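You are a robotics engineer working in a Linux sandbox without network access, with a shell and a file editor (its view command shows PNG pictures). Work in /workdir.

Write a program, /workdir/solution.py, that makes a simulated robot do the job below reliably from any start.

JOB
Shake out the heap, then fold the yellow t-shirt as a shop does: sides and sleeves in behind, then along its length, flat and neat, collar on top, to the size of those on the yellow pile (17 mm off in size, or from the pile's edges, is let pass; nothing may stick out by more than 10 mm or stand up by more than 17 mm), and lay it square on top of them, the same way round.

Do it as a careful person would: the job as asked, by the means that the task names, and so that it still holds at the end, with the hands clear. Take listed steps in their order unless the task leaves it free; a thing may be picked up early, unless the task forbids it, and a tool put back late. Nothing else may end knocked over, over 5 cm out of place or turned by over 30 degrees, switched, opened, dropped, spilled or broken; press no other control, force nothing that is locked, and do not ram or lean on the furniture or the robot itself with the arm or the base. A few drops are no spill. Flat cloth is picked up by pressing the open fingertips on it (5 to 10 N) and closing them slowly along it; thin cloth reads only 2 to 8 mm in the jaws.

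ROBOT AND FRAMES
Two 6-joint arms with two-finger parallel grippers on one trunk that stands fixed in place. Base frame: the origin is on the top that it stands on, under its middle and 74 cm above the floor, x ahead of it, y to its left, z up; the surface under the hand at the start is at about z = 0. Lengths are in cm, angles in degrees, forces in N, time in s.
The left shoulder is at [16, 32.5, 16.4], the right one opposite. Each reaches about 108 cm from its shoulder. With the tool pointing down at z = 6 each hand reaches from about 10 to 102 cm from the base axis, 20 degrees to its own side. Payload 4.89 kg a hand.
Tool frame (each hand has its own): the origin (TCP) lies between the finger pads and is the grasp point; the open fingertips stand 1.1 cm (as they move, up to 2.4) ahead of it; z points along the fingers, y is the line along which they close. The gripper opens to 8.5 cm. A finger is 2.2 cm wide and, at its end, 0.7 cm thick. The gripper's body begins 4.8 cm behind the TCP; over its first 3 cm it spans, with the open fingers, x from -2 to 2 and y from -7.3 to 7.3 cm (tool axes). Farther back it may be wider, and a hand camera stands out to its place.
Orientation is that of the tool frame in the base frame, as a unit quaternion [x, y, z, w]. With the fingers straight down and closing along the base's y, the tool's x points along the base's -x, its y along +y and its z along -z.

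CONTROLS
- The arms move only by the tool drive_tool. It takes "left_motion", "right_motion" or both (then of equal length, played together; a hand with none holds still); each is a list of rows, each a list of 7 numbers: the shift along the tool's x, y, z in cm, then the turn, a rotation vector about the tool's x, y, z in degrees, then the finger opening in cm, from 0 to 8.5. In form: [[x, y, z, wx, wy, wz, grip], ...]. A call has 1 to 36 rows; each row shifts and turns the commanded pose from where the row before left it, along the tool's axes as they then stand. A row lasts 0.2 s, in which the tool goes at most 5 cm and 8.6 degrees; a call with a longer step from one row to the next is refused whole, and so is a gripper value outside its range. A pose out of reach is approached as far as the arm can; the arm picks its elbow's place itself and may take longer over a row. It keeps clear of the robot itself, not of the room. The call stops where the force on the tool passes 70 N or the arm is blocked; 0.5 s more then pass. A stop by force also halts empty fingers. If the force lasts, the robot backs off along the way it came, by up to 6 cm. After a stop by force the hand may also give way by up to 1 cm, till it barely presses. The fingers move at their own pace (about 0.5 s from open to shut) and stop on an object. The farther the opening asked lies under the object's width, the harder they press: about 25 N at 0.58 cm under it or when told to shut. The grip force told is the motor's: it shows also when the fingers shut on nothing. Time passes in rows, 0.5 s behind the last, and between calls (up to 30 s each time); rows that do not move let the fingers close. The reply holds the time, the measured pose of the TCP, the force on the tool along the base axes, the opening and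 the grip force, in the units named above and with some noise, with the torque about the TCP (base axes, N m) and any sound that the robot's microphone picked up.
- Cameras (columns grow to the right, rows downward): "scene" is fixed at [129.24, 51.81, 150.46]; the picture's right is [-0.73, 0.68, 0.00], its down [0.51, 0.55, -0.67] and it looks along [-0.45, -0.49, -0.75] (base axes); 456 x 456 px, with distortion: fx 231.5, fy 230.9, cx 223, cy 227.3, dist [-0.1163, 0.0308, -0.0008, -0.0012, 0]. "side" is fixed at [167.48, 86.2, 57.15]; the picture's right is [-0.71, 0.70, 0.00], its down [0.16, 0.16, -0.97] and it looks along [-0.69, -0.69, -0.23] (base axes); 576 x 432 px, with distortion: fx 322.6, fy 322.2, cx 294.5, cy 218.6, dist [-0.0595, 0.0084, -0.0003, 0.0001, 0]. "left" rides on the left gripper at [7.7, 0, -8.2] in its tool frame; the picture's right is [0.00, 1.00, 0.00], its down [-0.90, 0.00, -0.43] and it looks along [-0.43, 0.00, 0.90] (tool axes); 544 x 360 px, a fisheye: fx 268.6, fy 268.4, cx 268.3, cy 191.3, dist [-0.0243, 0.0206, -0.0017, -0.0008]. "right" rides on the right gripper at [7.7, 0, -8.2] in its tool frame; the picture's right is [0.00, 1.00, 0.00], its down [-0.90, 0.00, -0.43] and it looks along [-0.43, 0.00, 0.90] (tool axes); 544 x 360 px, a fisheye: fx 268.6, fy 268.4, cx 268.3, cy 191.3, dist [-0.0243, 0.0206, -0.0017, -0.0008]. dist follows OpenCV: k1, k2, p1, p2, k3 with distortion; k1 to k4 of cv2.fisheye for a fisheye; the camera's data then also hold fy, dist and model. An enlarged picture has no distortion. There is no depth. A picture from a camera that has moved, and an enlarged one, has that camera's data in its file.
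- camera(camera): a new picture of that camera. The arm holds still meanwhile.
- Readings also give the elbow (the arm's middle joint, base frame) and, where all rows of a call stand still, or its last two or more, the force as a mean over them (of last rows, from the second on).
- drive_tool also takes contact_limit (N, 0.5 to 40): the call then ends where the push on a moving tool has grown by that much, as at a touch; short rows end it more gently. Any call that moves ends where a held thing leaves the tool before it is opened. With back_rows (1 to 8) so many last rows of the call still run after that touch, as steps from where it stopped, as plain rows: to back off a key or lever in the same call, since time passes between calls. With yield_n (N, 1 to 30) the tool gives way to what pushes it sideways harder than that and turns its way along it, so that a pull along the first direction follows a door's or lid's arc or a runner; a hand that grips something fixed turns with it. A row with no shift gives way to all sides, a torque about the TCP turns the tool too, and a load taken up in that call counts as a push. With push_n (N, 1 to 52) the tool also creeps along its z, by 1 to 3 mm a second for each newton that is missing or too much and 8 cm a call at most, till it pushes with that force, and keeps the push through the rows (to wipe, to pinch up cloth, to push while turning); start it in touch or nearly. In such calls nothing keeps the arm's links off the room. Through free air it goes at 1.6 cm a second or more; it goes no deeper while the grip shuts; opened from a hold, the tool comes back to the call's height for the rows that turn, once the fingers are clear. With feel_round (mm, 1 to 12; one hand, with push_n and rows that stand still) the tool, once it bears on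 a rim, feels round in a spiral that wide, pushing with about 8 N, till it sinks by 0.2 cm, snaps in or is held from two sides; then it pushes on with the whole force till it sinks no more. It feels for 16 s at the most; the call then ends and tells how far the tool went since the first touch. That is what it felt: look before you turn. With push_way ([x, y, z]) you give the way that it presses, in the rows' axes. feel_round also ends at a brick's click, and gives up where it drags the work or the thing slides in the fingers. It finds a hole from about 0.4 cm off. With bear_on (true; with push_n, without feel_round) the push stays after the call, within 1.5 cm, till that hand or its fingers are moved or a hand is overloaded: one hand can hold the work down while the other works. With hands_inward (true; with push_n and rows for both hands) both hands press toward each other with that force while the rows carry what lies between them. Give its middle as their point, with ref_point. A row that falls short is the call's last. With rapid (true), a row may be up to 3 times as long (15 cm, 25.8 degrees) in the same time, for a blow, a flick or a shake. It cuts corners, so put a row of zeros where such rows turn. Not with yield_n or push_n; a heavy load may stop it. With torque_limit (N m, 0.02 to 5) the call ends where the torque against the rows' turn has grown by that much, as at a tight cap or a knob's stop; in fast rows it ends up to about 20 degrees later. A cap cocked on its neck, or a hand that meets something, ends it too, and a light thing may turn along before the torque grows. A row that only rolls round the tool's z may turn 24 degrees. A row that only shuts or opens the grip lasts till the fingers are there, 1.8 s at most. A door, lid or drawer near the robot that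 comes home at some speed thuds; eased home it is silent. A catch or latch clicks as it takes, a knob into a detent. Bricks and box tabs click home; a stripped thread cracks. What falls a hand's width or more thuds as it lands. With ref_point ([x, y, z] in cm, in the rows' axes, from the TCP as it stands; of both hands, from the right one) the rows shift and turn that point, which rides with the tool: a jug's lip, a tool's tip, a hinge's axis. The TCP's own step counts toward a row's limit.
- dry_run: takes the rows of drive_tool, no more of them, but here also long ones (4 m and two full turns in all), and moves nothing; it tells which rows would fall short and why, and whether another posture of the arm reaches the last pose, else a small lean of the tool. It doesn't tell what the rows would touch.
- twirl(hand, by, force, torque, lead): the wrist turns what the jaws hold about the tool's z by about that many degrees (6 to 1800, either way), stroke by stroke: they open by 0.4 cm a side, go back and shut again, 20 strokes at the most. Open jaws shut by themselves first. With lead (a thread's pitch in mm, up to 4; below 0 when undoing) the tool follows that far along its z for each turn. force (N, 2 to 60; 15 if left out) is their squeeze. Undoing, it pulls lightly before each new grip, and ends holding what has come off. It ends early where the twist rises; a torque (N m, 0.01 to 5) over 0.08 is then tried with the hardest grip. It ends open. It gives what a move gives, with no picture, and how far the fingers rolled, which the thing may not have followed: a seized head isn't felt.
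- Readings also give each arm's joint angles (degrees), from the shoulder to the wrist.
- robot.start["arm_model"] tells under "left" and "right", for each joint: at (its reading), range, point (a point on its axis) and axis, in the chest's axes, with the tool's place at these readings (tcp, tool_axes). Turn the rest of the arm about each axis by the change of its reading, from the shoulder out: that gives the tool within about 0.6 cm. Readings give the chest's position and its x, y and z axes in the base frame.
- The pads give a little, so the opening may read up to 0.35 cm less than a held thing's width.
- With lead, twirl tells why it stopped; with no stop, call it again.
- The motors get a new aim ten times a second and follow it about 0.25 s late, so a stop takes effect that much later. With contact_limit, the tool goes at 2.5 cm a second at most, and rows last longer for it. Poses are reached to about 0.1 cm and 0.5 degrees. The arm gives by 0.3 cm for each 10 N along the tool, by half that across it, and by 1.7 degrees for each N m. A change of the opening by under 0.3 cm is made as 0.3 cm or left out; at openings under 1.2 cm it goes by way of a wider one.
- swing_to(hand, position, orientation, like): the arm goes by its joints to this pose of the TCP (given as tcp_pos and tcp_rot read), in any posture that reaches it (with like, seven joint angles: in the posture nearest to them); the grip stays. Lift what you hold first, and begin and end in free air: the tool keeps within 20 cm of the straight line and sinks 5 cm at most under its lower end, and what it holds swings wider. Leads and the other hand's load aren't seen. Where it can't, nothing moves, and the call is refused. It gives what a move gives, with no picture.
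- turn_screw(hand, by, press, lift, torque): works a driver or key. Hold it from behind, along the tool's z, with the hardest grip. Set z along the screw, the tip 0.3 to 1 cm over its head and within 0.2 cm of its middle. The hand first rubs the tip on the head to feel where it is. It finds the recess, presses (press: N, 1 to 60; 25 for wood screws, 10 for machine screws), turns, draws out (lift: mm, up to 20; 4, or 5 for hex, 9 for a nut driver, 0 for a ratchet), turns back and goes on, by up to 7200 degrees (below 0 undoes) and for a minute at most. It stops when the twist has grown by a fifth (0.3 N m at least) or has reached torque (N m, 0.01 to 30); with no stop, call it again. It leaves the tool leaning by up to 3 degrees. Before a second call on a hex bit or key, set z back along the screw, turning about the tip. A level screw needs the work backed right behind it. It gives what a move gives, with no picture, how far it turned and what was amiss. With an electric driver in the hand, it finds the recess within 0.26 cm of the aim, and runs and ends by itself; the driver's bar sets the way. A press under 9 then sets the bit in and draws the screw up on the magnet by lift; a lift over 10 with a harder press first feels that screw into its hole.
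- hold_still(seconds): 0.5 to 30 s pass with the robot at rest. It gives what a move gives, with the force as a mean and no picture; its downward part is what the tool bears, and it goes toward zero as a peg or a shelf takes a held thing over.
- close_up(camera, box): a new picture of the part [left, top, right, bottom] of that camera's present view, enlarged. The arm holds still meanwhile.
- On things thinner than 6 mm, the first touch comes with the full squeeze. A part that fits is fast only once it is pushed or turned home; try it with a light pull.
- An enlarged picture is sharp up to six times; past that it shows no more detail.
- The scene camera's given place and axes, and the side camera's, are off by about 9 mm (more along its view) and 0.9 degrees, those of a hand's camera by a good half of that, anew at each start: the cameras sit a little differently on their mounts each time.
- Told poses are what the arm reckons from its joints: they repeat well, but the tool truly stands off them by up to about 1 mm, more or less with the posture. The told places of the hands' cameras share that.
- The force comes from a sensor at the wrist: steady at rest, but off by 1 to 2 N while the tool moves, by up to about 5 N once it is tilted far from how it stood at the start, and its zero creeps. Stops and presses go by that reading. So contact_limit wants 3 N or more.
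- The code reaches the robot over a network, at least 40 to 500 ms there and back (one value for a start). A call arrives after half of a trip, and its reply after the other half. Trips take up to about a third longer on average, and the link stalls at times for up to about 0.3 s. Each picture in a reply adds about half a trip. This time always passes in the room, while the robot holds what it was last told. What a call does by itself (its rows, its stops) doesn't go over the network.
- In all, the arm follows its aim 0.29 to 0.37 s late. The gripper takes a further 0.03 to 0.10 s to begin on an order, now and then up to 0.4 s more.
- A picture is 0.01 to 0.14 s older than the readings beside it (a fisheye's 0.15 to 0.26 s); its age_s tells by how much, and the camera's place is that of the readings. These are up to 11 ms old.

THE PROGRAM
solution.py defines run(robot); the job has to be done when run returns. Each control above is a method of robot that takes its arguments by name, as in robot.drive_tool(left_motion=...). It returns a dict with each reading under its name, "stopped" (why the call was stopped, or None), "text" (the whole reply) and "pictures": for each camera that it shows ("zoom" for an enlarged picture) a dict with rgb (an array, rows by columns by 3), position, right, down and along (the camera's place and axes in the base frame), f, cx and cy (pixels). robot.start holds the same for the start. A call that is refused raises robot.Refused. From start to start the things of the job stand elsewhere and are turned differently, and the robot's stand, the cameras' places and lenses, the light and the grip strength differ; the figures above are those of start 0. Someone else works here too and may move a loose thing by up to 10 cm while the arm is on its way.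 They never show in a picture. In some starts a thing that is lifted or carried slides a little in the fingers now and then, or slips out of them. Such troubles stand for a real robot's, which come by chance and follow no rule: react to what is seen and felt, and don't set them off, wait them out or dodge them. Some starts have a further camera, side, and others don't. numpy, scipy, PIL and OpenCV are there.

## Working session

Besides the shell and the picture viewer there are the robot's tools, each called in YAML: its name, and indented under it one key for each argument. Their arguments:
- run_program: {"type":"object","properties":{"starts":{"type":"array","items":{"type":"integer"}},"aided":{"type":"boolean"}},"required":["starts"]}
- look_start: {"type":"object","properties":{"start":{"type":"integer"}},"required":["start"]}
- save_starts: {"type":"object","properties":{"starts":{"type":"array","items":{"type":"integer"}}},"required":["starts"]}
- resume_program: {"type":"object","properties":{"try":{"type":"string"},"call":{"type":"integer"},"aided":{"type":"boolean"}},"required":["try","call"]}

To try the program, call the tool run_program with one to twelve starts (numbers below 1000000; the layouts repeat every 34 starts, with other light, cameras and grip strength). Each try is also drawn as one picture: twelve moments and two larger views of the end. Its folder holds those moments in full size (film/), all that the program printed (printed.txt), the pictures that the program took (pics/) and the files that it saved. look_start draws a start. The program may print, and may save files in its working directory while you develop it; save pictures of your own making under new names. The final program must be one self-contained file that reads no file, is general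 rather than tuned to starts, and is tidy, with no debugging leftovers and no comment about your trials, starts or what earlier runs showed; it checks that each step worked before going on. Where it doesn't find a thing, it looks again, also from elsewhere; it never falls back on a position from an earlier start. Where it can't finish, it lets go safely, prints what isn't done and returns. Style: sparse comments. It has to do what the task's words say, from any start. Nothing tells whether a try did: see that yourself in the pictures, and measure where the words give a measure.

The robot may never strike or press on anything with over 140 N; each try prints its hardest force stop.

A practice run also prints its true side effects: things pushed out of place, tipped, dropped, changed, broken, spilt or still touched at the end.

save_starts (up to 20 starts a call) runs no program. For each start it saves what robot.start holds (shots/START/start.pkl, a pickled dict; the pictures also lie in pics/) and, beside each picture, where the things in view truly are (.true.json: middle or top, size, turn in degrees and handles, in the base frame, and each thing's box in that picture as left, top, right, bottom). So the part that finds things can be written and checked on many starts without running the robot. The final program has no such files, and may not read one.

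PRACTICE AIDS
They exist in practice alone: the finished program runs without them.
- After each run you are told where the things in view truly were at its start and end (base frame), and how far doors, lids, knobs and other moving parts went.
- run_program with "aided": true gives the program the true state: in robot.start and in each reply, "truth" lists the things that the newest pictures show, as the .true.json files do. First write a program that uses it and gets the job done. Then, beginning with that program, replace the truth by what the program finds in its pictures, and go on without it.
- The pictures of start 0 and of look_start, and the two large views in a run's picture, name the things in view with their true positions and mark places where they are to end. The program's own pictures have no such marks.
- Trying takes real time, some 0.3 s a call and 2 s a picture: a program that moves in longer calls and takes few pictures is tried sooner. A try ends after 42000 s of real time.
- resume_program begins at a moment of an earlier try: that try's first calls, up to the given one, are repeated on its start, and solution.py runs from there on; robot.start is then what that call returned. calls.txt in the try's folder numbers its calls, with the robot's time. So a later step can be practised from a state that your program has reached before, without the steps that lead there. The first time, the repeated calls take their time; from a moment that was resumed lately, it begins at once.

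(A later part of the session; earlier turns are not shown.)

run_program:
  starts: [68,69,71,74,78,81,86,70,84,89,80,96]
  aided: true

```text
start 68: the program ran to its end; ended at 423 s after 174 calls; force stops 0; side effects: none; picture: runs/019_start68/film.png
truly, at the start (base frame, cm): yellow t-shirt middle [12.5, 18.5, 3.2], its own corners (two of the hem, then the upper outer ends) [[6.6, 23.7, 0.1], [12.4, 19.3, 0.1], [9.1, 8.0, 0.1], [14.1, 27.8, 0.1]], the middle of its top edge [16.9, 11.0, 0.5], 21% lying open; folded yellow t-shirt middle [33.2, 38.7, 3.9], turned 39.0 degrees; folded yellow t-shirt middle [34.0, 39.5, 1.8], turned 37.0 degrees; stock board middle [33.4, 38.9, 0.4], turned 38.0 degrees
truly, at the end (base frame, cm): yellow t-shirt middle [43.9, 1.1, 1.8], its own corners (two of the hem, then the upper outer ends) [[34.2, -8.1, 0.2], [34.0, -4.5, 0.2], [37.7, 6.0, 0.2], [39.0, -7.1, 4.0]], the middle of its top edge [44.7, 13.1, 4.4], 31% lying open; folded yellow t-shirt middle [33.2, 38.7, 3.9], turned 39.0 degrees; folded yellow t-shirt middle [34.0, 39.5, 1.8], turned 37.0 degrees; stock board middle [33.4, 38.9, 0.4], turned 38.0 degrees; yellow glazed pot middle [49.1, 26.5, -16.8], turned 45.0 degrees; green glazed pot middle [56.9, 34.3, -16.8], turned 45.0 degrees
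Beginning again: the shirt does not lie neatly on the pile

start 69: the program ran to its end; ended at 447 s after 196 calls; force stops 0; side effects: none; picture: runs/019_start69/film.png
truly, at the start (base frame, cm): yellow t-shirt middle [10.8, 17.6, 3.2], its own corners (two of the hem, then the upper outer ends) [[16.7, 12.3, 0.1], [11.0, 16.8, 0.1], [14.3, 28.0, 0.1], [9.2, 8.3, 0.1]], the middle of its top edge [6.5, 25.1, 0.5], 20% lying open; folded yellow t-shirt middle [41.6, 32.8, 3.9], turned 76.0 degrees; folded yellow t-shirt middle [42.0, 33.6, 1.8], turned 74.0 degrees; stock board middle [41.7, 33.1, 0.4], turned 75.0 degrees
truly, at the end (base frame, cm): yellow t-shirt middle [43.6, 32.6, 6.1], its own corners (two of the hem, then the upper outer ends) [[34.3, 31.2, 5.5], [37.4, 38.7, 6.1], [39.0, 31.9, 6.0], [41.9, 38.3, 6.4]], the middle of its top edge [31.7, 35.3, 5.1], 29% lying open; folded yellow t-shirt middle [41.6, 32.8, 3.9], turned 76.0 degrees; folded yellow t-shirt middle [42.0, 33.6, 1.8], turned 74.0 degrees; stock board middle [41.7, 33.1, 0.4], turned 75.0 degrees
truly, parts that move: brown carton back wall turns from 90 (shut) to 0 (open) degrees: 178 at the start, 178 to 178 on the way, 178 at the end; brown carton back bottom flap turns from 90 (shut) to 0 (open) degrees: 0 at the start, 0 to 0 on the way, 0 at the end; brown carton left wall turns from 90 (shut) to 0 (open) degrees: 2 at the start, 2 to 2 on the way, 2 at the end; brown carton left bottom flap turns from 90 (shut) to 0 (open) degrees: 0 at the start, 0 to 0 on the way, 0 at the end; brown carton right bottom flap turns from 90 (shut) to 0 (open) degrees: -0 at the start, -0 to -0 on the way, -0 at the end

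start 71: the program ran to its end; ended at 400 s after 136 calls; force stops 0; side effects: none; picture: runs/019_start71/film.png
truly, at the start (base frame, cm): yellow t-shirt middle [10.8, 17.6, 3.2], its own corners (two of the hem, then the upper outer ends) [[16.7, 12.3, 0.1], [11.0, 16.8, 0.1], [14.3, 28.0, 0.1], [9.2, 8.3, 0.1]], the middle of its top edge [6.5, 25.1, 0.5], 20% lying open; folded yellow t-shirt middle [34.2, 44.1, 3.9], turned 33.0 degrees; folded yellow t-shirt middle [35.0, 44.7, 1.8], turned 31.0 degrees; stock board middle [34.5, 44.2, 0.4], turned 32.0 degrees
truly, at the end (base frame, cm): yellow t-shirt middle [41.4, 1.7, 1.3], its own corners (two of the hem, then the upper outer ends) [[41.2, -7.0, 2.2], [48.3, -19.0, 0.4], [32.1, -10.7, 0.1], [54.6, 23.8, 0.9]], the middle of its top edge [40.7, 2.9, 4.2], 40% lying open; folded yellow t-shirt middle [34.2, 44.1, 3.9], turned 33.0 degrees; folded yellow t-shirt middle [35.0, 44.7, 1.8], turned 31.0 degrees; stock board middle [34.5, 44.2, 0.4], turned 32.0 degrees; white glazed pot middle [44.9, 46.3, -16.8], turned 45.0 degrees
truly, parts that move: brown carton back wall turns from 90 (shut) to 0 (open) degrees: 178 at the start, 178 to 178 on the way, 178 at the end; brown carton back bottom flap turns from 90 (shut) to 0 (open) degrees: 0 at the start, 0 to 0 on the way, 0 at the end; brown carton left wall turns from 90 (shut) to 0 (open) degrees: 2 at the start, 2 to 2 on the way, 2 at the end; brown carton left bottom flap turns from 90 (shut) to 0 (open) degrees: 0 at the start, 0 to 0 on the way, 0 at the end
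Beginning again: the shirt slipped out of a hand

start 74: the program ran to its end; ended at 570 s after 236 calls; force stops 0; side effects: none; picture: runs/019_start74/film.png
truly, at the start (base frame, cm): yellow t-shirt middle [10.8, 17.6, 3.2], its own corners (two of the hem, then the upper outer ends) [[16.7, 12.3, 0.1], [11.0, 16.8, 0.1], [14.3, 28.0, 0.1], [9.2, 8.3, 0.1]], the middle of its top edge [6.5, 25.1, 0.5], 20% lying open; folded yellow t-shirt middle [34.6, 43.2, 3.9], turned 31.0 degrees; folded yellow t-shirt middle [35.3, 43.8, 1.8], turned 30.0 degrees; stock board middle [34.8, 43.4, 0.4], turned 31.0 degrees
truly, at the end (base frame, cm): yellow t-shirt middle [45.0, 2.9, 1.5], its own corners (two of the hem, then the upper outer ends) [[32.3, -9.1, 0.7], [31.9, -1.8, 0.2], [34.6, 0.5, 1.7], [51.0, 10.0, 2.7]], the middle of its top edge [43.9, 11.7, 2.4], 32% lying open; folded yellow t-shirt middle [34.6, 43.2, 3.9], turned 32.0 degrees; folded yellow t-shirt middle [35.3, 43.8, 1.8], turned 30.0 degrees; stock board middle [34.8, 43.4, 0.4], turned 31.0 degrees; yellow glazed pot middle [49.1, 26.5, -16.8], turned 45.0 degrees
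truly, parts that move: brown carton back wall turns from 90 (shut) to 0 (open) degrees: 178 at the start, 178 to 178 on the way, 178 at the end; brown carton back bottom flap turns from 90 (shut) to 0 (open) degrees: 0 at the start, 0 to 0 on the way, 0 at the end; brown carton left wall turns from 90 (shut) to 0 (open) degrees: 2 at the start, 2 to 2 on the way, 2 at the end; brown carton left bottom flap turns from 90 (shut) to 0 (open) degrees: 0 at the start, 0 to 0 on the way, 0 at the end
Beginning again: the shirt does not lie neatly on the pile

start 78: the program ran to its end; ended at 454 s after 197 calls; force stops 0; side effects: none; picture: runs/019_start78/film.png
truly, at the start (base frame, cm): yellow t-shirt middle [10.8, 17.6, 3.2], its own corners (two of the hem, then the upper outer ends) [[16.7, 12.3, 0.1], [11.0, 16.8, 0.1], [14.3, 28.0, 0.1], [9.2, 8.3, 0.1]], the middle of its top edge [6.5, 25.1, 0.5], 20% lying open; folded yellow t-shirt middle [42.1, 32.1, 3.9], turned 47.0 degrees; folded yellow t-shirt middle [42.2, 32.7, 1.8], turned 46.0 degrees; stock board middle [42.3, 32.4, 0.4], turned 46.0 degrees
truly, at the end (base frame, cm): yellow t-shirt middle [43.1, 31.5, 6.1], its own corners (two of the hem, then the upper outer ends) [[32.8, 34.8, 5.4], [39.2, 40.8, 5.4], [39.7, 31.2, 6.4], [43.6, 35.7, 6.8]], the middle of its top edge [33.8, 38.4, 5.1], 28% lying open; folded yellow t-shirt middle [42.1, 32.1, 3.9], turned 47.0 degrees; folded yellow t-shirt middle [42.2, 32.7, 1.8], turned 46.0 degrees; stock board middle [42.3, 32.4, 0.4], turned 46.0 degrees

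start 81: the program ran to its end; ended at 504 s after 195 calls; force stops 0; side effects: none; picture: runs/019_start81/film.png
truly, at the start (base frame, cm): yellow t-shirt middle [10.8, 17.6, 3.2], its own corners (two of the hem, then the upper outer ends) [[16.7, 12.3, 0.1], [11.0, 16.8, 0.1], [14.3, 28.0, 0.1], [9.2, 8.3, 0.1]], the middle of its top edge [6.5, 25.1, 0.5], 20% lying open; folded yellow t-shirt middle [34.6, 37.9, 3.9], turned 31.0 degrees; folded yellow t-shirt middle [35.2, 38.4, 1.8], turned 29.0 degrees; stock board middle [34.8, 38.1, 0.4], turned 30.0 degrees
truly, at the end (base frame, cm): yellow t-shirt middle [35.7, 37.1, 6.1], its own corners (two of the hem, then the upper outer ends) [[28.9, 43.3, 5.5], [36.2, 48.1, 5.9], [34.8, 40.3, 5.5], [29.7, 38.2, 6.0]], the middle of its top edge [28.8, 47.4, 5.1], 30% lying open; folded yellow t-shirt middle [34.6, 37.9, 3.9], turned 31.0 degrees; folded yellow t-shirt middle [35.2, 38.4, 1.8], turned 29.0 degrees; stock board middle [34.8, 38.1, 0.4], turned 30.0 degrees

start 86: the program ran to its end; ended at 449 s after 176 calls; force stops 0; side effects: none; picture: runs/019_start86/film.png
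truly, at the start (base frame, cm): yellow t-shirt middle [10.8, 17.6, 3.2], its own corners (two of the hem, then the upper outer ends) [[16.7, 12.3, 0.1], [11.0, 16.8, 0.1], [14.3, 28.0, 0.1], [9.2, 8.3, 0.1]], the middle of its top edge [6.5, 25.1, 0.5], 20% lying open; folded yellow t-shirt middle [41.3, 35.6, 3.9], turned 62.0 degrees; folded yellow t-shirt middle [41.2, 36.0, 1.8], turned 61.0 degrees; stock board middle [41.5, 35.9, 0.4], turned 61.0 degrees
truly, at the end (base frame, cm): yellow t-shirt middle [41.9, 35.4, 6.2], its own corners (two of the hem, then the upper outer ends) [[32.1, 36.4, 5.4], [36.5, 41.5, 5.6], [40.8, 42.1, 6.0], [37.4, 32.1, 6.2]], the middle of its top edge [30.7, 39.9, 5.0], 29% lying open; folded yellow t-shirt middle [41.3, 35.6, 3.9], turned 62.0 degrees; folded yellow t-shirt middle [41.2, 36.0, 1.8], turned 61.0 degrees; stock board middle [41.5, 35.9, 0.4], turned 61.0 degrees

start 70: the program ran to its end; ended at 467 s after 177 calls; force stops 0; side effects: none; picture: runs/019_start70/film.png
truly, at the start (base frame, cm): yellow t-shirt middle [34.8, -10.1, 3.2], its own corners (two of the hem, then the upper outer ends) [[26.9, -10.5, 0.1], [34.1, -9.6, 0.1], [39.7, -19.9, 0.1], [29.3, -2.4, 0.1]], the middle of its top edge [43.2, -12.3, 0.5], 20% lying open; fern print tea towel middle [51.4, 32.2, 2.9], its own corners [[40.6, 35.4, 0.1], [48.2, 25.8, 0.1], [54.9, 26.1, 0.1], [49.9, 41.2, 0.1]], 22% lying open; folded yellow t-shirt middle [33.4, -47.1, 3.9], turned -90.0 degrees; folded yellow t-shirt middle [33.6, -47.7, 1.8], turned -91.0 degrees; stock board middle [33.5, -47.4, 0.4], turned -90.0 degrees
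truly, at the end (base frame, cm): yellow t-shirt middle [31.5, -47.2, 6.1], its own corners (two of the hem, then the upper outer ends) [[40.0, -43.6, 5.4], [40.1, -49.7, 5.4], [33.8, -43.5, 6.5], [35.1, -50.9, 6.4]], the middle of its top edge [43.5, -47.1, 5.1], 28% lying open; fern print tea towel middle [51.4, 32.2, 2.8], its own corners [[40.6, 35.4, 0.1], [48.2, 25.9, 0.1], [54.9, 26.1, 0.1], [49.9, 41.2, 0.1]], 22% lying open; folded yellow t-shirt middle [33.4, -47.1, 3.9], turned -90.0 degrees; folded yellow t-shirt middle [33.6, -47.7, 1.8], turned -91.0 degrees; stock board middle [33.5, -47.4, 0.4], turned -90.0 degrees

start 84: the program ran to its end; ended at 453 s after 174 calls; force stops 0; side effects: none; picture: runs/019_start84/film.png
truly, at the start (base frame, cm): yellow t-shirt middle [34.8, -10.1, 3.2], its own corners (two of the hem, then the upper outer ends) [[26.9, -10.5, 0.1], [34.1, -9.6, 0.1], [39.7, -19.9, 0.1], [29.3, -2.4, 0.1]], the middle of its top edge [43.2, -12.3, 0.5], 20% lying open; folded yellow t-shirt middle [37.0, -49.7, 3.9], turned -111.0 degrees; folded yellow t-shirt middle [36.7, -50.0, 1.8], turned -112.0 degrees; stock board middle [36.9, -50.0, 0.4], turned -112.0 degrees; fern print tea towel middle [51.4, 32.2, 2.9], its own corners [[40.6, 35.4, 0.1], [48.2, 25.8, 0.1], [54.9, 26.1, 0.1], [49.9, 41.2, 0.1]], 22% lying open
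truly, at the end (base frame, cm): yellow t-shirt middle [36.1, -49.6, 6.2], its own corners (two of the hem, then the upper outer ends) [[45.5, -50.3, 5.5], [42.4, -55.5, 5.6], [41.2, -47.0, 5.9], [37.0, -52.9, 6.7]], the middle of its top edge [47.8, -52.6, 5.1], 28% lying open; fern print tea towel middle [51.4, 32.2, 2.9], its own corners [[40.6, 35.4, 0.1], [48.2, 25.8, 0.1], [54.9, 26.1, 0.1], [49.9, 41.2, 0.1]], 22% lying open; folded yellow t-shirt middle [37.0, -49.7, 3.9], turned -111.0 degrees; folded yellow t-shirt middle [36.7, -50.0, 1.8], turned -112.0 degrees; stock board middle [36.9, -50.0, 0.4], turned -112.0 degrees

start 89: the program ran to its end; ended at 444 s after 185 calls; force stops 0; side effects: none; picture: runs/019_start89/film.png
truly, at the start (base frame, cm): yellow t-shirt middle [44.2, -11.9, 3.2], its own corners (two of the hem, then the upper outer ends) [[52.1, -11.5, 0.1], [44.9, -12.4, 0.1], [39.3, -2.1, 0.1], [49.7, -19.6, 0.1]], the middle of its top edge [35.8, -9.7, 0.5], 21% lying open; folded yellow t-shirt middle [42.7, -46.8, 3.9], turned -71.0 degrees; folded yellow t-shirt middle [43.1, -47.1, 1.8], turned -72.0 degrees; stock board middle [42.8, -47.1, 0.4], turned -71.0 degrees; fern print tea towel middle [61.4, 32.2, 2.9], its own corners [[50.6, 35.4, 0.1], [58.2, 25.8, 0.1], [64.9, 26.1, 0.1], [59.9, 41.2, 0.1]], 22% lying open
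truly, at the end (base frame, cm): yellow t-shirt middle [40.8, -47.0, 6.1], its own corners (two of the hem, then the upper outer ends) [[46.9, -41.2, 5.6], [50.4, -46.8, 5.6], [41.3, -42.9, 6.6], [45.9, -49.4, 6.3]], the middle of its top edge [52.5, -43.2, 5.1], 28% lying open; folded yellow t-shirt middle [42.7, -46.9, 3.9], turned -71.0 degrees; fern print tea towel middle [61.4, 32.2, 2.9], its own corners [[50.6, 35.4, 0.1], [58.2, 25.8, 0.1], [64.9, 26.1, 0.1], [59.9, 41.2, 0.1]], 22% lying open; folded yellow t-shirt middle [43.1, -47.2, 1.8], turned -72.0 degrees; stock board middle [42.8, -47.1, 0.4], turned -71.0 degrees

start 80: the program ran to its end; ended at 384 s after 118 calls; force stops 0; side effects: none; picture: runs/019_start80/film.png
truly, at the start (base frame, cm): yellow t-shirt middle [4.3, 15.8, 3.2], its own corners (two of the hem, then the upper outer ends) [[9.6, 21.7, 0.1], [5.1, 15.9, 0.1], [-6.1, 19.2, 0.1], [13.6, 14.2, 0.1]], the middle of its top edge [-3.2, 11.4, 0.5], 21% lying open; folded yellow t-shirt middle [22.3, -8.0, 3.9], turned -49.0 degrees; folded yellow t-shirt middle [23.0, -8.6, 1.8], turned -50.0 degrees; stock board middle [22.5, -8.3, 0.4], turned -49.0 degrees
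truly, at the end (base frame, cm): yellow t-shirt middle [-26.4, 19.7, 0.5], its own corners (two of the hem, then the upper outer ends) [[-22.4, -8.3, 0.2], [0.6, 14.7, 0.4], [-20.2, 38.2, 0.1], [-42.3, 14.1, 0.1]], the middle of its top edge [-40.4, 33.9, 0.2], 90% lying open; folded yellow t-shirt middle [22.3, -8.0, 3.9], turned -49.0 degrees; folded yellow t-shirt middle [23.0, -8.6, 1.8], turned -50.0 degrees; stock board middle [22.5, -8.3, 0.4], turned -49.0 degrees

start 96: the program ran to its end; ended at 362 s after 114 calls; force stops 0; side effects: kid tee is still touched; picture: runs/019_start96/film.png
truly, at the start (base frame, cm): yellow t-shirt middle [14.8, 9.9, 3.2], its own corners (two of the hem, then the upper outer ends) [[6.9, 9.5, 0.1], [14.1, 10.4, 0.1], [19.7, 0.1, 0.1], [9.3, 17.6, 0.1]], the middle of its top edge [23.2, 7.7, 0.5], 20% lying open; fern print tea towel middle [31.4, 52.2, 2.9], its own corners [[20.6, 55.4, 0.1], [28.2, 45.8, 0.1], [34.9, 46.1, 0.1], [29.9, 61.2, 0.1]], 22% lying open
truly, at the end (base frame, cm): yellow t-shirt middle [14.8, 5.4, 0.7], its own corners (two of the hem, then the upper outer ends) [[40.3, 10.1, 0.3], [16.6, 29.6, 0.2], [-7.8, 11.3, 2.5], [26.3, -18.0, 0.8]], the middle of its top edge [13.9, 4.8, 0.6], 70% lying open; folded yellow t-shirt middle [4.8, -20.1, 3.9], turned -90.0 degrees; folded yellow t-shirt middle [4.9, -20.6, 1.8], turned -91.0 degrees; stock board middle [4.8, -20.4, 0.4], turned -90.0 degrees; teal upper floor piece middle [37.0, -12.6, -32.9], turned -93.0 degrees; battery candle middle [37.0, -22.5, -33.4], turned -92.0 degrees
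```

```bash
cd /workdir; for s in 68 69 71 74 78 81 86 70 84 89 80 96; do echo "=== $s"; grep -E "^(plan|TRUTH|top covered|AGAIN|BUDGET|TROUBLE|pat |strip|stack|box|tug )" runs/019_start$s/log.txt | cut -c1-170; done
```

```text
=== 68
plan tips 22.5 (240, 270) lay [11.  3.] 165 -1 pinch [[[14.5, 28.3, 2.5, 135.4, 17.8, -17.5, 0.0], [9.2, 7.7, 2.5, 345.4, 24.2, -6.3, 0.0]]]
plan hem 28.9 (0, 0) lay [59. 17.] 30 1 pinch [[[44.0, 8.8, 2.4, -103.5, 2.3, 9.7, 0.0], [37.4, -18.6, 2.4, 76.5, -2.3, -9.7, 0.0]]]
tug [-0.8 -7. ] 0.0
tug [-0.8  5.9] 1.3
strip [23.8 -2.6] [28.  43.6 18.2  0.4] [18.1 18.2 18.4 18.7 18.7 18.4 18.3 18.4 18.4 18.4 18.3 18.2 18.1 18.
box [24.4 -2.3] [28.  22.1 18.8  0.2 28.8]
stack [24.4 -2.3] [28.  22.1 18.8] 15.4 [[[38.8, 14.0, 2.8, -62.0, 4.7, 8.2, 0.0], [46.1, 0.5, 2.8, 118.0, 11.8, -5.1, 0.0]]] [[32.8, 27.1, 9.0, 39.9, -1.9, -21.1, 0.0], 
TRUTH before pat (10.5, 4.5, 4.5) 8.6 [33.8, 38.4, 6.3] [[19.8, 40.6, 6.0], [33.3, 25.4, 6.4], [46.3, 35.7, 7.4], [35.6, 52.7, 6.7]] [26.4, 46.8, 5.1]
pat (10.5, 4.5, 4.5) 0.3 [ True False]
pat (10.5, 4.5, 4.5) 0.8 [ True False]
TRUTH before pat (19.0, 6.6, 3.0) 8.1 [33.8, 38.4, 6.2] [[19.9, 40.6, 6.2], [33.3, 25.3, 6.2], [46.3, 35.8, 7.3], [35.5, 52.7, 6.9]] [26.3, 46.9, 5.1]
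pat (19.0, 6.6, 3.0) 0.3 [ True  True]
TRUTH patted 8.1 [33.8, 38.4, 6.1] [[19.9, 40.6, 6.2], [33.3, 25.2, 5.8], [46.6, 35.7, 6.5], [35.6, 52.7, 6.9]] [26.4, 46.8, 5.1]
top covered 1.00 peak 2.78 jut 1.46 [21.1 22.6] print [-1.56 -0.09] [([35.9, 37.3], np.float64(32.1))]
AGAIN the shirt does not lie neatly on the pile
BUDGET
=== 69
plan tips 29.8 (240, 150) lay [41. 19.] 75 -1 pinch [[[14.9, 28.0, 2.5, 136.5, 18.1, -17.2, 0.0], [9.6, 7.5, 2.4, 226.5, 0.0, 0.0, 0.0]]]
plan hem 49.6 (0, 0) lay [ 25. -19.] -120 -1 pinch [[[46.4, -8.6, 2.4, -199.3, 9.4, -3.3, 0.0], [19.6, 0.8, 2.4, -19.3, 4.7, -1.7, 0.0]]]
plan hem 28.7 (180, 180) lay [ 23. -19.] -120 1 pinch [[[35.2, -29.0, 2.4, -27.3, 8.9, -4.6, 0.0], [9.8, -15.9, 2.5, 152.7, -17.8, 9.2, 0.0]]]
tug [-0.8 -7. ] 6.2
tug [-0.  8.] 0.4
strip [41.9 16. ] [244.9  43.3  18.1   0.6] [17.8 18.4 19.1 19.1 18.7 18.5 18.4 18.2 18.2 18.2 18.  18.  17.9 17.9
box [42.  15.9] [244.9  22.4  18.4   0.5 243. ]
stack [42.  15.9] [244.9  22.4  18.4] 1.1 [[[26.4, 0.3, 2.8, -25.1, -12.4, -3.0, 0.0], [40.0, -6.1, 2.8, 154.9, 5.7, -11.5, 0.0]]] [[52.0, 37.8, 9.3, -103.6, 21.8, 5.0, 0
TRUTH before pat (10.5, 4.5, 4.5) 8.3 [43.6, 32.6, 6.3] [[34.6, 44.3, 5.5], [30.7, 27.2, 5.9], [50.5, 22.2, 6.3], [55.2, 37.6, 6.7]] [31.8, 35.1, 5.1]
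pat (10.5, 4.5, 4.5) 0.0 [ True  True]
TRUTH before pat (19.0, 6.6, 3.0) 8.4 [43.6, 32.6, 6.2] [[34.5, 44.4, 5.5], [30.7, 27.2, 5.9], [50.5, 22.2, 6.3], [55.2, 37.6, 6.6]] [31.8, 35.2, 5.1]
pat (19.0, 6.6, 3.0) 0.0 [ True  True]
TRUTH patted 8.0 [43.6, 32.6, 6.2] [[34.5, 44.3, 5.5], [30.7, 27.2, 5.9], [50.8, 22.0, 5.7], [55.3, 37.6, 6.3]] [31.8, 35.2, 5.1]
top covered 1.00 peak 2.54 jut 0.78 [19.3 23.9] print [-1.08 -0.21] [([44.7, 33.0], np.float64(35.4))]
TRUTH extra (14.5, 6.0, 4.0) 8.1 [43.6, 32.6, 6.1] [[34.5, 44.4, 5.5], [30.7, 27.2, 5.9], [50.8, 22.0, 5.7], [55.4, 37.6, 6.2]] [31.8, 35.2, 5.1]
TRUTH extra (7.0, 6.0, 3.5) 8.1 [43.6, 32.6, 6.1] [[34.5, 44.4, 5.5], [31.0, 26.6, 5.5], [50.8, 22.0, 5.7], [55.4, 37.6, 6.2]] [31.7, 35.3, 5.1]
TRUTH extra (20.0, 4.5, 2.5) 8.1 [43.6, 32.6, 6.1] [[34.5, 44.4, 5.5], [31.0, 26.6, 5.5], [50.8, 22.1, 5.5], [55.5, 37.6, 6.0]] [31.7, 35.3, 5.1]
top covered 0.97 peak 2.27 jut 0.83 [19.4 24. ] print [-1.08  0.35] [([44.8, 33.5], np.float64(35.0))]
=== 71
plan tips 27.4 (240, 150) lay [44. -9.] -60 1 pinch [[[15.1, 27.9, 2.5, 135.7, 17.9, -17.5, 0.0], [9.4, 7.0, 2.4, 225.7, 3.5, 3.6, 0.0]]]
plan hem 21.4 (0, 0) lay [16.  5.] 180 -1 pinch [[[43.0, 21.2, 2.4, -151.8, 8.8, 4.7, 0.0], [18.0, 7.8, 2.4, 28.2, 4.4, 2.4, 0.0]]]
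plan hem 24.2 (0, 0) lay [16.  5.] 180 -1 pinch [[[15.4, 19.8, 2.4, -91.6, -0.3, -10.0, 0.0], [14.6, -8.6, 2.4, 88.4, -0.1, -5.0, 0.0]]]
plan hem 26.0 (0, 0) lay [16.  5.] 180 -1 pinch [[[14.4, 18.8, 2.4, -88.4, 0.3, -10.0, 0.0], [15.2, -9.6, 2.4, 91.6, 0.1, -5.0, 0.0]]]
plan hem 28.6 (0, 0) lay [16.  5.] 180 -1 pinch [[[11.6, 19.5, 2.5, -87.2, 0.7, -15.0, 0.0], [13.0, -8.8, 2.4, 92.8, 0.2, -5.0, 0.0]]]
plan tips 5.6 (0, 0) lay [56. -6.] -45 1 pinch [[[49.9, 23.7, 2.5, -136.9, 10.9, 10.3, 0.0], [15.0, -9.0, 2.4, 43.1, -7.3, -6.8, 0.0]]]
plan tips 7.6 (0, 0) lay [16.  8.] 165 -1 pinch [[[71.8, 10.2, 2.4, -174.4, 10.0, 1.0, 0.0], [33.0, 6.4, 2.4, 5.6, -10.0, -1.0, 0.0]]]
AGAIN the shirt slipped out of a hand
BUDGET
=== 74
plan tips 28.0 (240, 150) lay [44. -9.] -60 1 pinch [[[14.8, 27.9, 2.5, 136.1, 18.0, -17.3, 0.0], [9.3, 7.2, 2.4, 226.1, 3.5, 3.6, 0.0]]]
plan hem 21.8 (0, 0) lay [16.  5.] 180 -1 pinch [[[43.6, 20.0, 2.4, -150.4, 8.7, 4.9, 0.0], [19.0, 6.0, 2.4, 29.6, 4.3, 2.5, 0.0]]]
plan tips 7.3 (30, 60) lay [56. -6.] -45 1 pinch [[[43.8, 25.8, 2.4, -102.6, 0.0, 0.0, 0.0], [12.4, -8.4, 2.4, 107.4, 1.5, -4.8, 0.0]]]
plan tips 7.5 (0, 0) lay [21. -6.] -150 -1 pinch [[[75.2, 12.0, 2.4, -168.2, 9.8, 2.0, 0.0], [36.0, 3.8, 2.4, 11.8, -9.8, -2.0, 0.0]]]
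plan hem 23.1 (0, 0) lay [16.  5.] 180 -1 pinch [[[34.6, 20.9, 2.4, -53.0, -3.0, 4.0, 0.0], [51.6, -1.7, 2.4, 127.0, 6.0, -8.0, 0.0]]]
plan hem 26.8 (0, 0) lay [16.  5.] 180 -1 pinch [[[13.2, 19.4, 2.4, -92.0, -0.4, -10.0, 0.0], [12.2, -8.8, 2.4, 88.0, -0.2, -5.0, 0.0]]]
tug [-0.8  7. ] 0.7
tug [-0.6 -6.4] 1.0
strip [56.6  6.9] [184.8  43.1  17.3   0.4] [16.1 16.9 17.7 17.5 17.5 17.5 17.1 17.1 17.3 17.1 17.1 17.3 17.5 17.5
box [56.3  7.1] [184.8  23.6  17.5   0.4 185.1]
stack [56.3  7.1] [184.8  23.6  17.5] 7.7 [[[33.8, 12.4, 2.8, 94.8, -9.2, 14.3, 0.0], [35.0, -1.9, 2.8, 94.8, -6.7, -15.6, 0.0]]] [[45.9, 39.2, 9.0, 32.4, 27.6, -6.2, 0.0
TRUTH before pat (10.5, 4.5, 4.5) 8.5 [35.4, 42.3, 6.3] [[21.9, 47.0, 6.3], [33.4, 29.5, 6.8], [47.8, 37.9, 6.2], [35.4, 57.6, 6.0]] [30.0, 54.1, 4.9]
pat (10.5, 4.5, 4.5) 0.3 [ True False]
pat (10.5, 4.5, 4.5) 0.9 [ True False]
TRUTH before pat (19.0, 6.6, 3.0) 8.4 [35.4, 42.3, 6.2] [[21.9, 46.7, 6.2], [33.4, 29.4, 6.7], [47.8, 37.9, 6.1], [35.1, 57.5, 5.9]] [29.8, 54.0, 4.9]
pat (19.0, 6.6, 3.0) 1.6 [ True  True]
TRUTH patted 8.4 [35.4, 42.3, 6.2] [[21.9, 46.7, 6.2], [33.7, 29.3, 6.5], [47.9, 37.9, 5.8], [35.1, 57.5, 5.9]] [29.8, 54.0, 4.9]
top covered 1.00 peak 3.31 jut 1.66 [19.2 24.7] print [-2.43  1.02] [([37.4, 43.2], np.float64(36.6))]
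AGAIN the shirt does not lie neatly on the pile
BUDGET
=== 78
plan tips 28.9 (240, 150) lay [38. 19.] 75 -1 pinch [[[14.8, 27.9, 2.5, 136.0, 18.0, -17.4, 0.0], [9.3, 7.4, 2.4, 226.0, 3.5, 3.6, 0.0]]]
plan hem 57.9 (0, 0) lay [ 15. -27.] -120 1 pinch [[[17.6, -4.7, 2.4, -13.4, 9.7, -2.3, 0.0], [45.2, -11.3, 2.4, 166.6, 9.7, -2.3, 0.0]]]
plan hem 40.0 (180, 180) lay [ 23. -22.] -120 1 pinch [[[27.8, -35.7, 2.4, -30.4, 8.6, -5.1, 0.0], [3.2, -21.3, 2.5, 149.6, -21.6, 12.7, 0.0]]]
tug [-0.8 -7. ] 3.0
tug [0.4 7.7] 0.3
strip [38.5 17.3] [248.8  43.7  17.9   0.3] [18.  18.1 18.3 18.3 18.2 18.2 18.1 18.  18.  17.9 17.9 17.8 17.8 17.7
box [38.4 16.4] [248.8  22.4  18.2   0.3 247.3]
stack [38.4 16.4] [248.8  22.4  18.2] 1.6 [[[24.0, -0.2, 2.8, -21.2, -12.2, -3.8, 0.0], [37.8, -5.5, 2.8, 158.8, 6.4, -11.1, 0.0]]] [[53.6, 31.9, 9.0, -131.5, 21.6, -5.8,
TRUTH before pat (10.5, 4.5, 4.5) 8.5 [43.1, 31.6, 6.3] [[40.9, 45.4, 5.8], [28.7, 31.0, 5.9], [44.7, 19.3, 7.2], [55.8, 32.0, 5.9]] [33.8, 38.4, 5.1]
pat (10.5, 4.5, 4.5) 0.1 [ True  True]
TRUTH before pat (19.0, 6.6, 3.0) 8.0 [43.1, 31.6, 6.2] [[41.0, 45.4, 5.8], [28.7, 31.0, 6.0], [44.7, 19.3, 7.1], [55.9, 32.0, 5.9]] [33.8, 38.4, 5.1]
pat (19.0, 6.6, 3.0) 0.0 [ True  True]
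TRUTH patted 8.0 [43.1, 31.5, 6.2] [[40.9, 45.4, 5.9], [28.7, 31.0, 6.0], [44.9, 19.0, 6.6], [56.0, 31.9, 5.3]] [33.8, 38.4, 5.1]
top covered 1.00 peak 3.05 jut 0.58 [19.7 23.2] print [-0.94 -0.77] [([44.8, 30.5], np.float64(38.9))]
TRUTH extra (14.5, 6.0, 4.0) 8.0 [43.1, 31.5, 6.2] [[41.0, 45.4, 5.9], [28.7, 31.0, 6.0], [44.9, 19.0, 6.7], [56.0, 31.9, 5.4]] [33.9, 38.4, 5.1]
TRUTH extra (7.0, 6.0, 3.5) 7.9 [43.1, 31.5, 6.1] [[40.9, 45.4, 5.9], [28.7, 31.0, 6.0], [44.9, 19.0, 6.7], [56.0, 32.3, 6.3]] [33.8, 38.4, 5.1]
TRUTH extra (20.0, 4.5, 2.5) 7.9 [43.1, 31.5, 6.1] [[40.8, 45.4, 5.9], [28.7, 31.0, 6.0], [45.0, 18.9, 6.6], [56.0, 32.3, 6.2]] [33.8, 38.4, 5.1]
top covered 1.00 peak 3.02 jut 0.45 [19.5 23.3] print [-0.68  0.05] [([45.5, 30.9], np.float64(37.4))]
=== 81
plan tips 26.4 (180, 90) lay [38. 21.] 75 1 pinch [[[9.2, 7.3, 2.4, 256.1, 2.4, 9.7, 0.0], [15.2, 28.1, 2.4, 346.1, 34.0, -8.4, 0.0]]]
plan hem 28.3 (0, 0) lay [59. 17.] 30 1 pinch [[[17.0, -2.2, 2.5, -15.5, 14.5, -4.0, 0.0], [44.3, -9.8, 2.4, 164.5, 9.6, -2.7, 0.0]]]
plan hem 28.4 (0, 0) lay [59. 17.] 30 1 pinch [[[54.0, 29.1, 2.4, -60.6, -2.5, 4.4, 0.0], [68.0, 4.3, 2.4, 119.4, 4.9, -8.7, 0.0]]]
tug [-0.8 -7. ] 0.0
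tug [-0.9  5.1] 0.7
strip [23.6 -3.5] [27.3 43.7 18.3  0.6] [18.6 19.1 19.4 19.4 19.1 19.  18.8 18.6 18.5 18.3 18.3 18.2 18.1 17.9
box [24.4 -3. ] [27.3 22.2 19.3  0.4 27. ]
stack [24.4 -3. ] [27.3 22.2 19.3] 11.5 [[[39.0, 13.5, 2.8, -62.7, 4.8, 8.1, 0.0], [46.3, -0.6, 2.8, 117.3, 11.7, -5.2, 0.0]]] [[32.2, 26.3, 8.8, 31.6, -6.5, -27.5, 0.0],
TRUTH before pat (10.5, 4.5, 4.5) 8.3 [35.7, 37.1, 6.3] [[22.7, 42.4, 6.6], [33.3, 24.7, 7.0], [48.3, 33.5, 6.7], [39.4, 50.8, 5.7]] [28.9, 47.3, 5.1]
pat (10.5, 4.5, 4.5) 0.3 [ True False]
pat (10.5, 4.5, 4.5) 0.8 [ True False]
TRUTH before pat (19.0, 6.6, 3.0) 8.1 [35.7, 37.1, 6.2] [[22.8, 42.4, 6.7], [32.6, 24.8, 6.4], [48.3, 33.4, 6.7], [39.4, 50.8, 5.8]] [28.9, 47.3, 5.1]
pat (19.0, 6.6, 3.0) 0.3 [ True  True]
TRUTH patted 8.1 [35.7, 37.1, 6.2] [[22.8, 42.4, 6.6], [33.3, 24.3, 6.5], [48.4, 33.1, 6.1], [39.4, 50.7, 5.8]] [28.9, 47.2, 5.1]
top covered 1.00 peak 2.94 jut 1.64 [20.6 23.8] print [-0.6  -1.04] [([36.6, 35.2], np.float64(36.9))]
TRUTH extra (14.5, 6.0, 4.0) 8.0 [35.7, 37.1, 6.1] [[22.7, 42.4, 6.6], [33.3, 24.3, 6.5], [48.5, 33.0, 6.1], [39.3, 50.7, 5.8]] [28.9, 47.2, 5.1]
TRUTH extra (7.0, 6.0, 3.5) 8.0 [35.7, 37.1, 6.1] [[22.5, 41.7, 6.2], [33.4, 24.3, 6.5], [48.5, 33.0, 6.1], [39.3, 50.8, 5.7]] [28.8, 47.4, 5.1]
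TRUTH extra (20.0, 4.5, 2.5) 7.9 [35.7, 37.1, 6.1] [[22.5, 41.7, 6.2], [33.4, 24.2, 6.5], [48.5, 33.0, 6.0], [39.3, 50.8, 5.8]] [28.8, 47.4, 5.1]
top covered 1.00 peak 2.74 jut 1.79 [20.7 24.1] print [-0.36 -0.99] [([36.8, 35.1], np.float64(37.4))]
=== 86
plan tips 27.0 (240, 150) lay [38. 21.] 75 -1 pinch [[[14.8, 28.1, 2.5, 135.6, 17.9, -17.5, 0.0], [9.1, 7.4, 2.4, 225.6, 3.5, 3.6, 0.0]]]
plan hem 39.6 (180, 180) lay [18. 17.] 120 1 pinch [[[18.6, -1.5, 2.4, 167.8, -9.8, 2.1, 0.0], [46.4, -7.5, 2.4, 347.8, 9.8, -2.1, 0.0]]]
plan hem 46.1 (180, 180) lay [18. 17.] 120 1 pinch [[[4.6, 10.2, 2.4, 211.8, 8.5, 5.3, 0.0], [28.8, 25.2, 2.4, 391.8, 4.2, 2.6, 0.0]]]
strip [ 38.4 -15.7] [125.   43.8  17.8   0.4] [17.5 17.9 18.2 18.3 18.  17.9 17.9 17.8 17.9 17.8 17.8 17.7 17.5 17.5
box [ 38.3 -14.6] [125.   22.6  18.2   0.6 123.7]
stack [ 38.3 -14.6] [125.   22.6  18.2] 2.3 [[[32.3, 6.8, 2.8, -145.0, 3.6, 12.3, 0.0], [20.2, -1.7, 2.8, 35.0, -4.6, 6.6, 0.0]]] [[52.5, 38.3, 9.3, -116.7, 22.4, -0.0, 0
TRUTH before pat (10.5, 4.5, 4.5) 8.5 [41.9, 35.5, 6.3] [[34.9, 47.7, 6.0], [27.9, 32.4, 5.0], [47.0, 23.7, 7.0], [54.3, 38.9, 7.5]] [30.7, 39.9, 4.9]
pat (10.5, 4.5, 4.5) 0.0 [ True  True]
TRUTH before pat (19.0, 6.6, 3.0) 8.2 [41.9, 35.5, 6.2] [[34.9, 47.7, 6.0], [27.9, 32.4, 4.9], [47.1, 23.7, 6.9], [54.3, 38.9, 7.5]] [30.7, 39.9, 5.0]
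pat (19.0, 6.6, 3.0) 0.0 [ True  True]
TRUTH patted 8.1 [41.9, 35.5, 6.2] [[34.9, 47.7, 6.0], [27.9, 32.4, 5.0], [47.3, 23.6, 6.0], [54.6, 38.8, 6.7]] [30.7, 39.9, 4.9]
top covered 1.00 peak 2.62 jut 0.50 [19.1 23. ] print [-2.64 -0.88] [([42.8, 35.5], np.float64(34.0))]
TRUTH extra (14.5, 6.0, 4.0) 8.0 [41.9, 35.5, 6.2] [[34.9, 47.6, 6.0], [28.0, 32.2, 5.0], [47.3, 23.6, 6.0], [54.6, 38.8, 6.7]] [30.7, 39.8, 5.0]
TRUTH extra (7.0, 6.0, 3.5) 8.0 [41.9, 35.4, 6.2] [[34.9, 47.6, 6.0], [27.9, 32.3, 5.0], [47.4, 23.6, 6.0], [54.6, 38.8, 6.7]] [30.7, 39.9, 5.0]
TRUTH extra (20.0, 4.5, 2.5) 8.0 [41.9, 35.4, 6.2] [[34.9, 47.6, 6.0], [27.9, 32.3, 5.0], [47.4, 23.5, 5.9], [54.7, 38.8, 6.6]] [30.7, 39.9, 5.0]
top covered 1.00 peak 2.57 jut 0.42 [19.2 23. ] print [-2.45 -0.82] [([43.0, 35.4], np.float64(35.1))]
=== 70
plan tips 13.7 (180, 0) lay [ 35. -24.] -90 1 pinch [[[40.0, -20.0, 2.5, -58.2, 10.5, -17.0, 0.0], [28.3, -1.0, 2.5, -58.2, -13.2, 21.3, 0.0]]]
plan hem 9.4 (0, 0) lay [57. -2.] 0 1 pinch [[[22.8, 3.5, 2.4, -4.1, -5.0, 0.4, 0.0], [51.0, 1.5, 2.4, 175.9, 10.0, -0.7, 0.0]]]
tug [-0.8  7. ] 22.4
tug [ 0.1 -7.9] 0.5
strip [19.5 -4.8] [ 3.  43.3 17.5  0.3] [17.5 17.5 17.7 17.9 17.8 17.7 17.5 17.7 17.6 17.7 17.5 17.4 17.4 17.4
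box [19.8 -4.9] [ 3.  22.6 17.9  0.3  3.1]
stack [19.8 -4.9] [ 3.  22.6 17.9] 17.5 [[[40.4, 3.5, 2.8, -87.0, 7.5, 10.4, 0.0], [41.1, -11.0, 2.8, 93.0, 8.5, -9.6, 0.0]]] [[26.5, -40.0, 8.8, -88.9, 34.7, 15.6, 0.0],
TRUTH before pat (10.5, 4.5, 4.5) 8.6 [31.6, -47.2, 6.4] [[43.2, -55.6, 5.2], [42.6, -38.3, 5.7], [21.9, -40.2, 7.2], [22.2, -55.7, 7.2]] [43.4, -47.2, 5.1]
pat (10.5, 4.5, 4.5) 1.3 [ True  True]
TRUTH before pat (19.0, 6.6, 3.0) 8.5 [31.6, -47.2, 6.2] [[43.2, -55.7, 5.3], [42.6, -38.3, 5.6], [21.8, -40.2, 7.1], [22.1, -55.7, 7.1]] [43.4, -47.2, 5.1]
pat (19.0, 6.6, 3.0) 1.0 [False  True]
pat (19.0, 6.6, 3.0) 1.2 [False  True]
TRUTH patted 8.2 [31.5, -47.2, 6.2] [[43.2, -55.7, 5.3], [42.6, -38.3, 5.6], [21.6, -40.1, 6.7], [21.8, -55.8, 6.1]] [43.4, -47.2, 5.1]
top covered 1.00 peak 2.84 jut 0.60 [18.8 23.1] print [-1.39  0.78] [([30.7, -49.1], np.float64(33.1))]
TRUTH extra (14.5, 6.0, 4.0) 8.3 [31.5, -47.2, 6.2] [[43.2, -55.7, 5.3], [42.6, -38.3, 5.7], [21.5, -40.1, 6.7], [21.8, -55.8, 6.1]] [43.5, -47.2, 5.1]
TRUTH extra (7.0, 6.0, 3.5) 8.2 [31.6, -47.2, 6.2] [[43.3, -55.7, 5.3], [42.6, -38.3, 5.7], [21.5, -40.0, 6.6], [21.8, -55.8, 6.2]] [43.5, -47.1, 5.1]
TRUTH extra (20.0, 4.5, 2.5) 8.1 [31.5, -47.2, 6.1] [[43.3, -55.7, 5.3], [42.6, -38.3, 5.7], [21.3, -40.0, 6.1], [21.8, -55.9, 6.0]] [43.5, -47.1, 5.1]
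top covered 1.00 peak 3.12 jut 0.60 [19.  23.3] print [-1.33  0.63] [([30.7, -49.0], np.float64(29.7))]
=== 84
plan tips 13.7 (180, 0) lay [ 35. -24.] -90 1 pinch [[[39.9, -19.9, 2.5, -57.9, 10.6, -16.9, 0.0], [28.1, -1.2, 2.5, -57.9, -13.3, 21.2, 0.0]]]
plan hem 10.7 (0, 0) lay [57. -2.] 0 1 pinch [[[22.8, 2.5, 2.4, -0.4, -5.0, 0.0, 0.0], [50.6, 2.3, 2.4, 179.6, 10.0, -0.1, 0.0]]]
tug [-0.8 -7. ] 1.8
tug [0.3 7.5] 1.1
strip [17.2 -2.8] [363.2  43.3  17.6   0.4] [17.8 17.9 18.  18.  17.9 18.  17.9 17.7 17.8 17.7 17.5 17.5 17.6 17.5
box [18.2 -2.8] [363.2  22.3  17.9   0.7 362.9]
stack [18.2 -2.8] [363.2  22.3  17.9] 10.4 [[[38.4, 5.5, 2.8, -86.8, 7.4, 10.4, 0.0], [39.2, -8.9, 2.8, 93.2, 8.5, -9.5, 0.0]]] [[32.3, -40.0, 9.2, -110.0, 13.3, 21.8, 0.
TRUTH before pat (10.5, 4.5, 4.5) 8.8 [36.1, -49.6, 6.4] [[49.7, -44.8, 5.6], [30.5, -38.6, 7.0], [24.1, -53.9, 7.8], [43.5, -61.4, 5.1]] [47.7, -52.5, 5.1]
pat (10.5, 4.5, 4.5) 0.4 [ True  True]
TRUTH before pat (19.0, 6.6, 3.0) 8.3 [36.1, -49.6, 6.3] [[49.7, -44.8, 5.7], [30.7, -38.4, 7.9], [24.0, -53.9, 7.6], [43.5, -61.4, 5.1]] [47.7, -52.5, 5.1]
pat (19.0, 6.6, 3.0) 0.8 [False  True]
pat (19.0, 6.6, 3.0) 0.2 [False  True]
TRUTH patted 8.3 [36.1, -49.6, 6.2] [[49.7, -44.8, 5.7], [30.4, -38.2, 6.8], [23.6, -54.0, 6.5], [43.5, -61.4, 5.1]] [47.7, -52.5, 5.1]
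top covered 1.00 peak 3.26 jut 1.23 [18.6 23.6] print [-2.25 -0.22] [([35.0, -50.2], np.float64(39.0))]
TRUTH extra (14.5, 6.0, 4.0) 8.2 [36.1, -49.6, 6.2] [[49.7, -44.8, 5.7], [30.3, -38.2, 6.8], [23.5, -54.0, 6.4], [43.4, -61.4, 5.1]] [47.7, -52.5, 5.1]
TRUTH extra (7.0, 6.0, 3.5) 8.1 [36.1, -49.6, 6.2] [[49.8, -44.8, 5.6], [30.3, -38.2, 6.8], [23.5, -54.0, 6.4], [43.5, -61.4, 5.1]] [47.8, -52.6, 5.1]
TRUTH extra (20.0, 4.5, 2.5) 8.1 [36.1, -49.6, 6.2] [[49.8, -44.8, 5.6], [30.2, -38.2, 6.8], [23.5, -54.0, 6.3], [43.5, -61.4, 5.1]] [47.8, -52.6, 5.1]
top covered 1.00 peak 3.12 jut 1.30 [18.6 24.1] print [-1.69 -0.54] [([34.5, -49.8], np.float64(32.0))]
=== 89
plan tips 7.7 (0, 0) lay [21.  6.] 150 -1 pinch [[[39.2, -1.8, 2.4, -58.7, -5.2, 8.5, 0.0], [50.4, -20.2, 2.4, 121.3, 5.2, -8.5, 0.0]]]
plan hem 17.2 (180, 0) lay [30. 16.] 105 -1 pinch [[[50.2, 7.3, 2.4, 64.7, 4.3, 9.0, 0.0], [38.0, -18.5, 2.4, 64.7, -4.3, -9.0, 0.0]]]
plan hem 6.6 (0, 180) lay [67. -8.] 0 1 pinch [[[15.6, 13.1, 2.4, 17.5, -4.8, -1.5, 0.0], [42.8, 21.7, 2.4, 377.5, 9.5, 3.0, 0.0]]]
tug [-0.8  7. ] 1.1
tug [ 0.6 -7.8] 32.6
strip [ 28.  -10.2] [362.6  43.4  17.5   0.4] [16.8 17.6 17.9 18.  17.9 17.9 17.6 17.6 17.6 17.5 17.4 17.4 17.5 17.2
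box [ 28.7 -10.5] [3.626e+02 2.200e+01 1.800e+01 2.000e-01 3.619e+02]
stack [ 28.7 -10.5] [362.6  22.   18. ] 6.8 [[[48.7, -2.3, 2.8, -87.4, 7.5, 10.4, 0.0], [49.3, -16.9, 2.8, 92.6, 8.5, -9.6, 0.0]]] [[33.5, -42.5, 9.1, -70.0, 10.7, 14.5, 
TRUTH before pat (10.5, 4.5, 4.5) 8.6 [40.8, -46.9, 6.4] [[54.4, -50.9, 5.6], [47.0, -35.2, 6.0], [29.7, -42.8, 6.7], [34.9, -57.9, 6.8]] [52.0, -43.3, 5.1]
pat (10.5, 4.5, 4.5) 0.1 [ True  True]
TRUTH before pat (19.0, 6.6, 3.0) 8.4 [40.8, -47.0, 6.2] [[54.5, -50.8, 5.6], [47.0, -35.1, 6.2], [29.7, -42.8, 6.7], [34.8, -58.0, 6.6]] [52.1, -43.2, 5.1]
pat (19.0, 6.6, 3.0) 0.0 [False  True]
pat (19.0, 6.6, 3.0) 0.0 [False  True]
TRUTH patted 8.0 [40.8, -47.0, 6.2] [[54.5, -50.9, 5.6], [47.0, -35.1, 6.2], [29.1, -43.0, 6.1], [34.5, -58.1, 6.0]] [52.1, -43.2, 5.1]
top covered 1.00 peak 2.96 jut 0.51 [19.1 23. ] print [-0.36 -0.26] [([39.7, -48.9], np.float64(36.5))]
TRUTH extra (14.5, 6.0, 4.0) 7.9 [40.8, -47.0, 6.2] [[54.5, -50.9, 5.7], [47.0, -35.1, 6.2], [29.1, -43.0, 6.1], [34.5, -58.2, 6.0]] [52.1, -43.2, 5.1]
TRUTH extra (7.0, 6.0, 3.5) 8.0 [40.8, -47.0, 6.1] [[54.6, -50.9, 5.7], [47.3, -35.3, 6.2], [29.1, -42.9, 6.1], [34.5, -58.2, 6.0]] [52.5, -43.2, 5.1]
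TRUTH extra (20.0, 4.5, 2.5) 8.0 [40.8, -47.0, 6.1] [[54.6, -50.9, 5.7], [47.3, -35.3, 6.2], [29.0, -42.9, 5.8], [34.4, -58.2, 5.7]] [52.5, -43.2, 5.1]
top covered 1.00 peak 2.97 jut 0.76 [19.  23.9] print [-0.37 -0.41] [([39.6, -48.8], np.float64(37.2))]
=== 80
plan line 0.3 (0, 0) lay [-53.   9.] -135 1 pinch [[[-6.4, 19.3, 2.5, -225.0, 10.6, -10.6, 0.0], [42.0, -42.0, 30.4, 0.0, 0.0, 0.0, 8.5]]]
plan tips 41.0 (300, 0) lay [-48.  39.] 120 -1 pinch [[[-19.1, 34.4, 2.4, 158.1, -9.3, 3.7, 0.0], [-50.5, 9.8, 2.4, 38.1, -7.9, -6.2, 0.0]]]
plan tips 47.6 (0, 90) lay [-46.  42.] 120 -1 pinch [[[-66.0, 30.6, 2.4, -17.9, 4.8, -1.5, 0.0], [-34.0, 19.6, 2.4, 252.1, -9.2, -28.5, 0.0]]]
plan tips 45.8 (0, 0) lay [-51.  37.] 120 -1 pinch [[[-23.4, 53.5, 2.5, -110.8, -8.9, -23.4, 0.0], [-37.8, 15.7, 2.5, 69.2, -7.1, -18.7, 0.0]]]
plan tips 50.1 (60, 0) lay [-48.  39.] 120 -1 pinch [[[-30.8, 50.3, 2.5, -52.5, 12.2, -15.9, 0.0], [-48.3, 8.5, 2.4, 67.5, -3.8, -9.2, 0.0]]]
plan hem 67.3 (0, 0) lay [-14.   6.] -45 1 pinch [[[-22.2, 21.6, 2.4, -148.3, 4.3, 2.6, 0.0], [-46.2, 6.8, 2.4, 31.7, -8.5, -5.2, 0.0]]]
BUDGET
=== 96
plan tips 53.1 (270, 0) lay [ 9. -1.] -135 -1 pinch [[[6.6, 15.0, 2.4, 221.3, -7.5, -6.6, 0.0], [19.8, -0.0, 2.4, 131.3, 6.6, -7.5, 0.0]]]
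plan tips 105.3 (180, 90) lay [ 9. -1.] -135 1 pinch [[[10.0, 29.6, 2.4, 104.6, 7.6, -29.0, 0.0], [20.5, -10.4, 2.4, 194.6, 0.0, 0.0, 0.0]]]
plan tips 62.2 (330, 0) lay [ 9. -1.] -135 -1 pinch [[[-9.5, 13.0, 2.4, 331.4, -8.8, 4.8, 0.0], [32.9, 14.0, 2.4, 181.4, 10.0, 0.2, 0.0]]]
BUDGET
```

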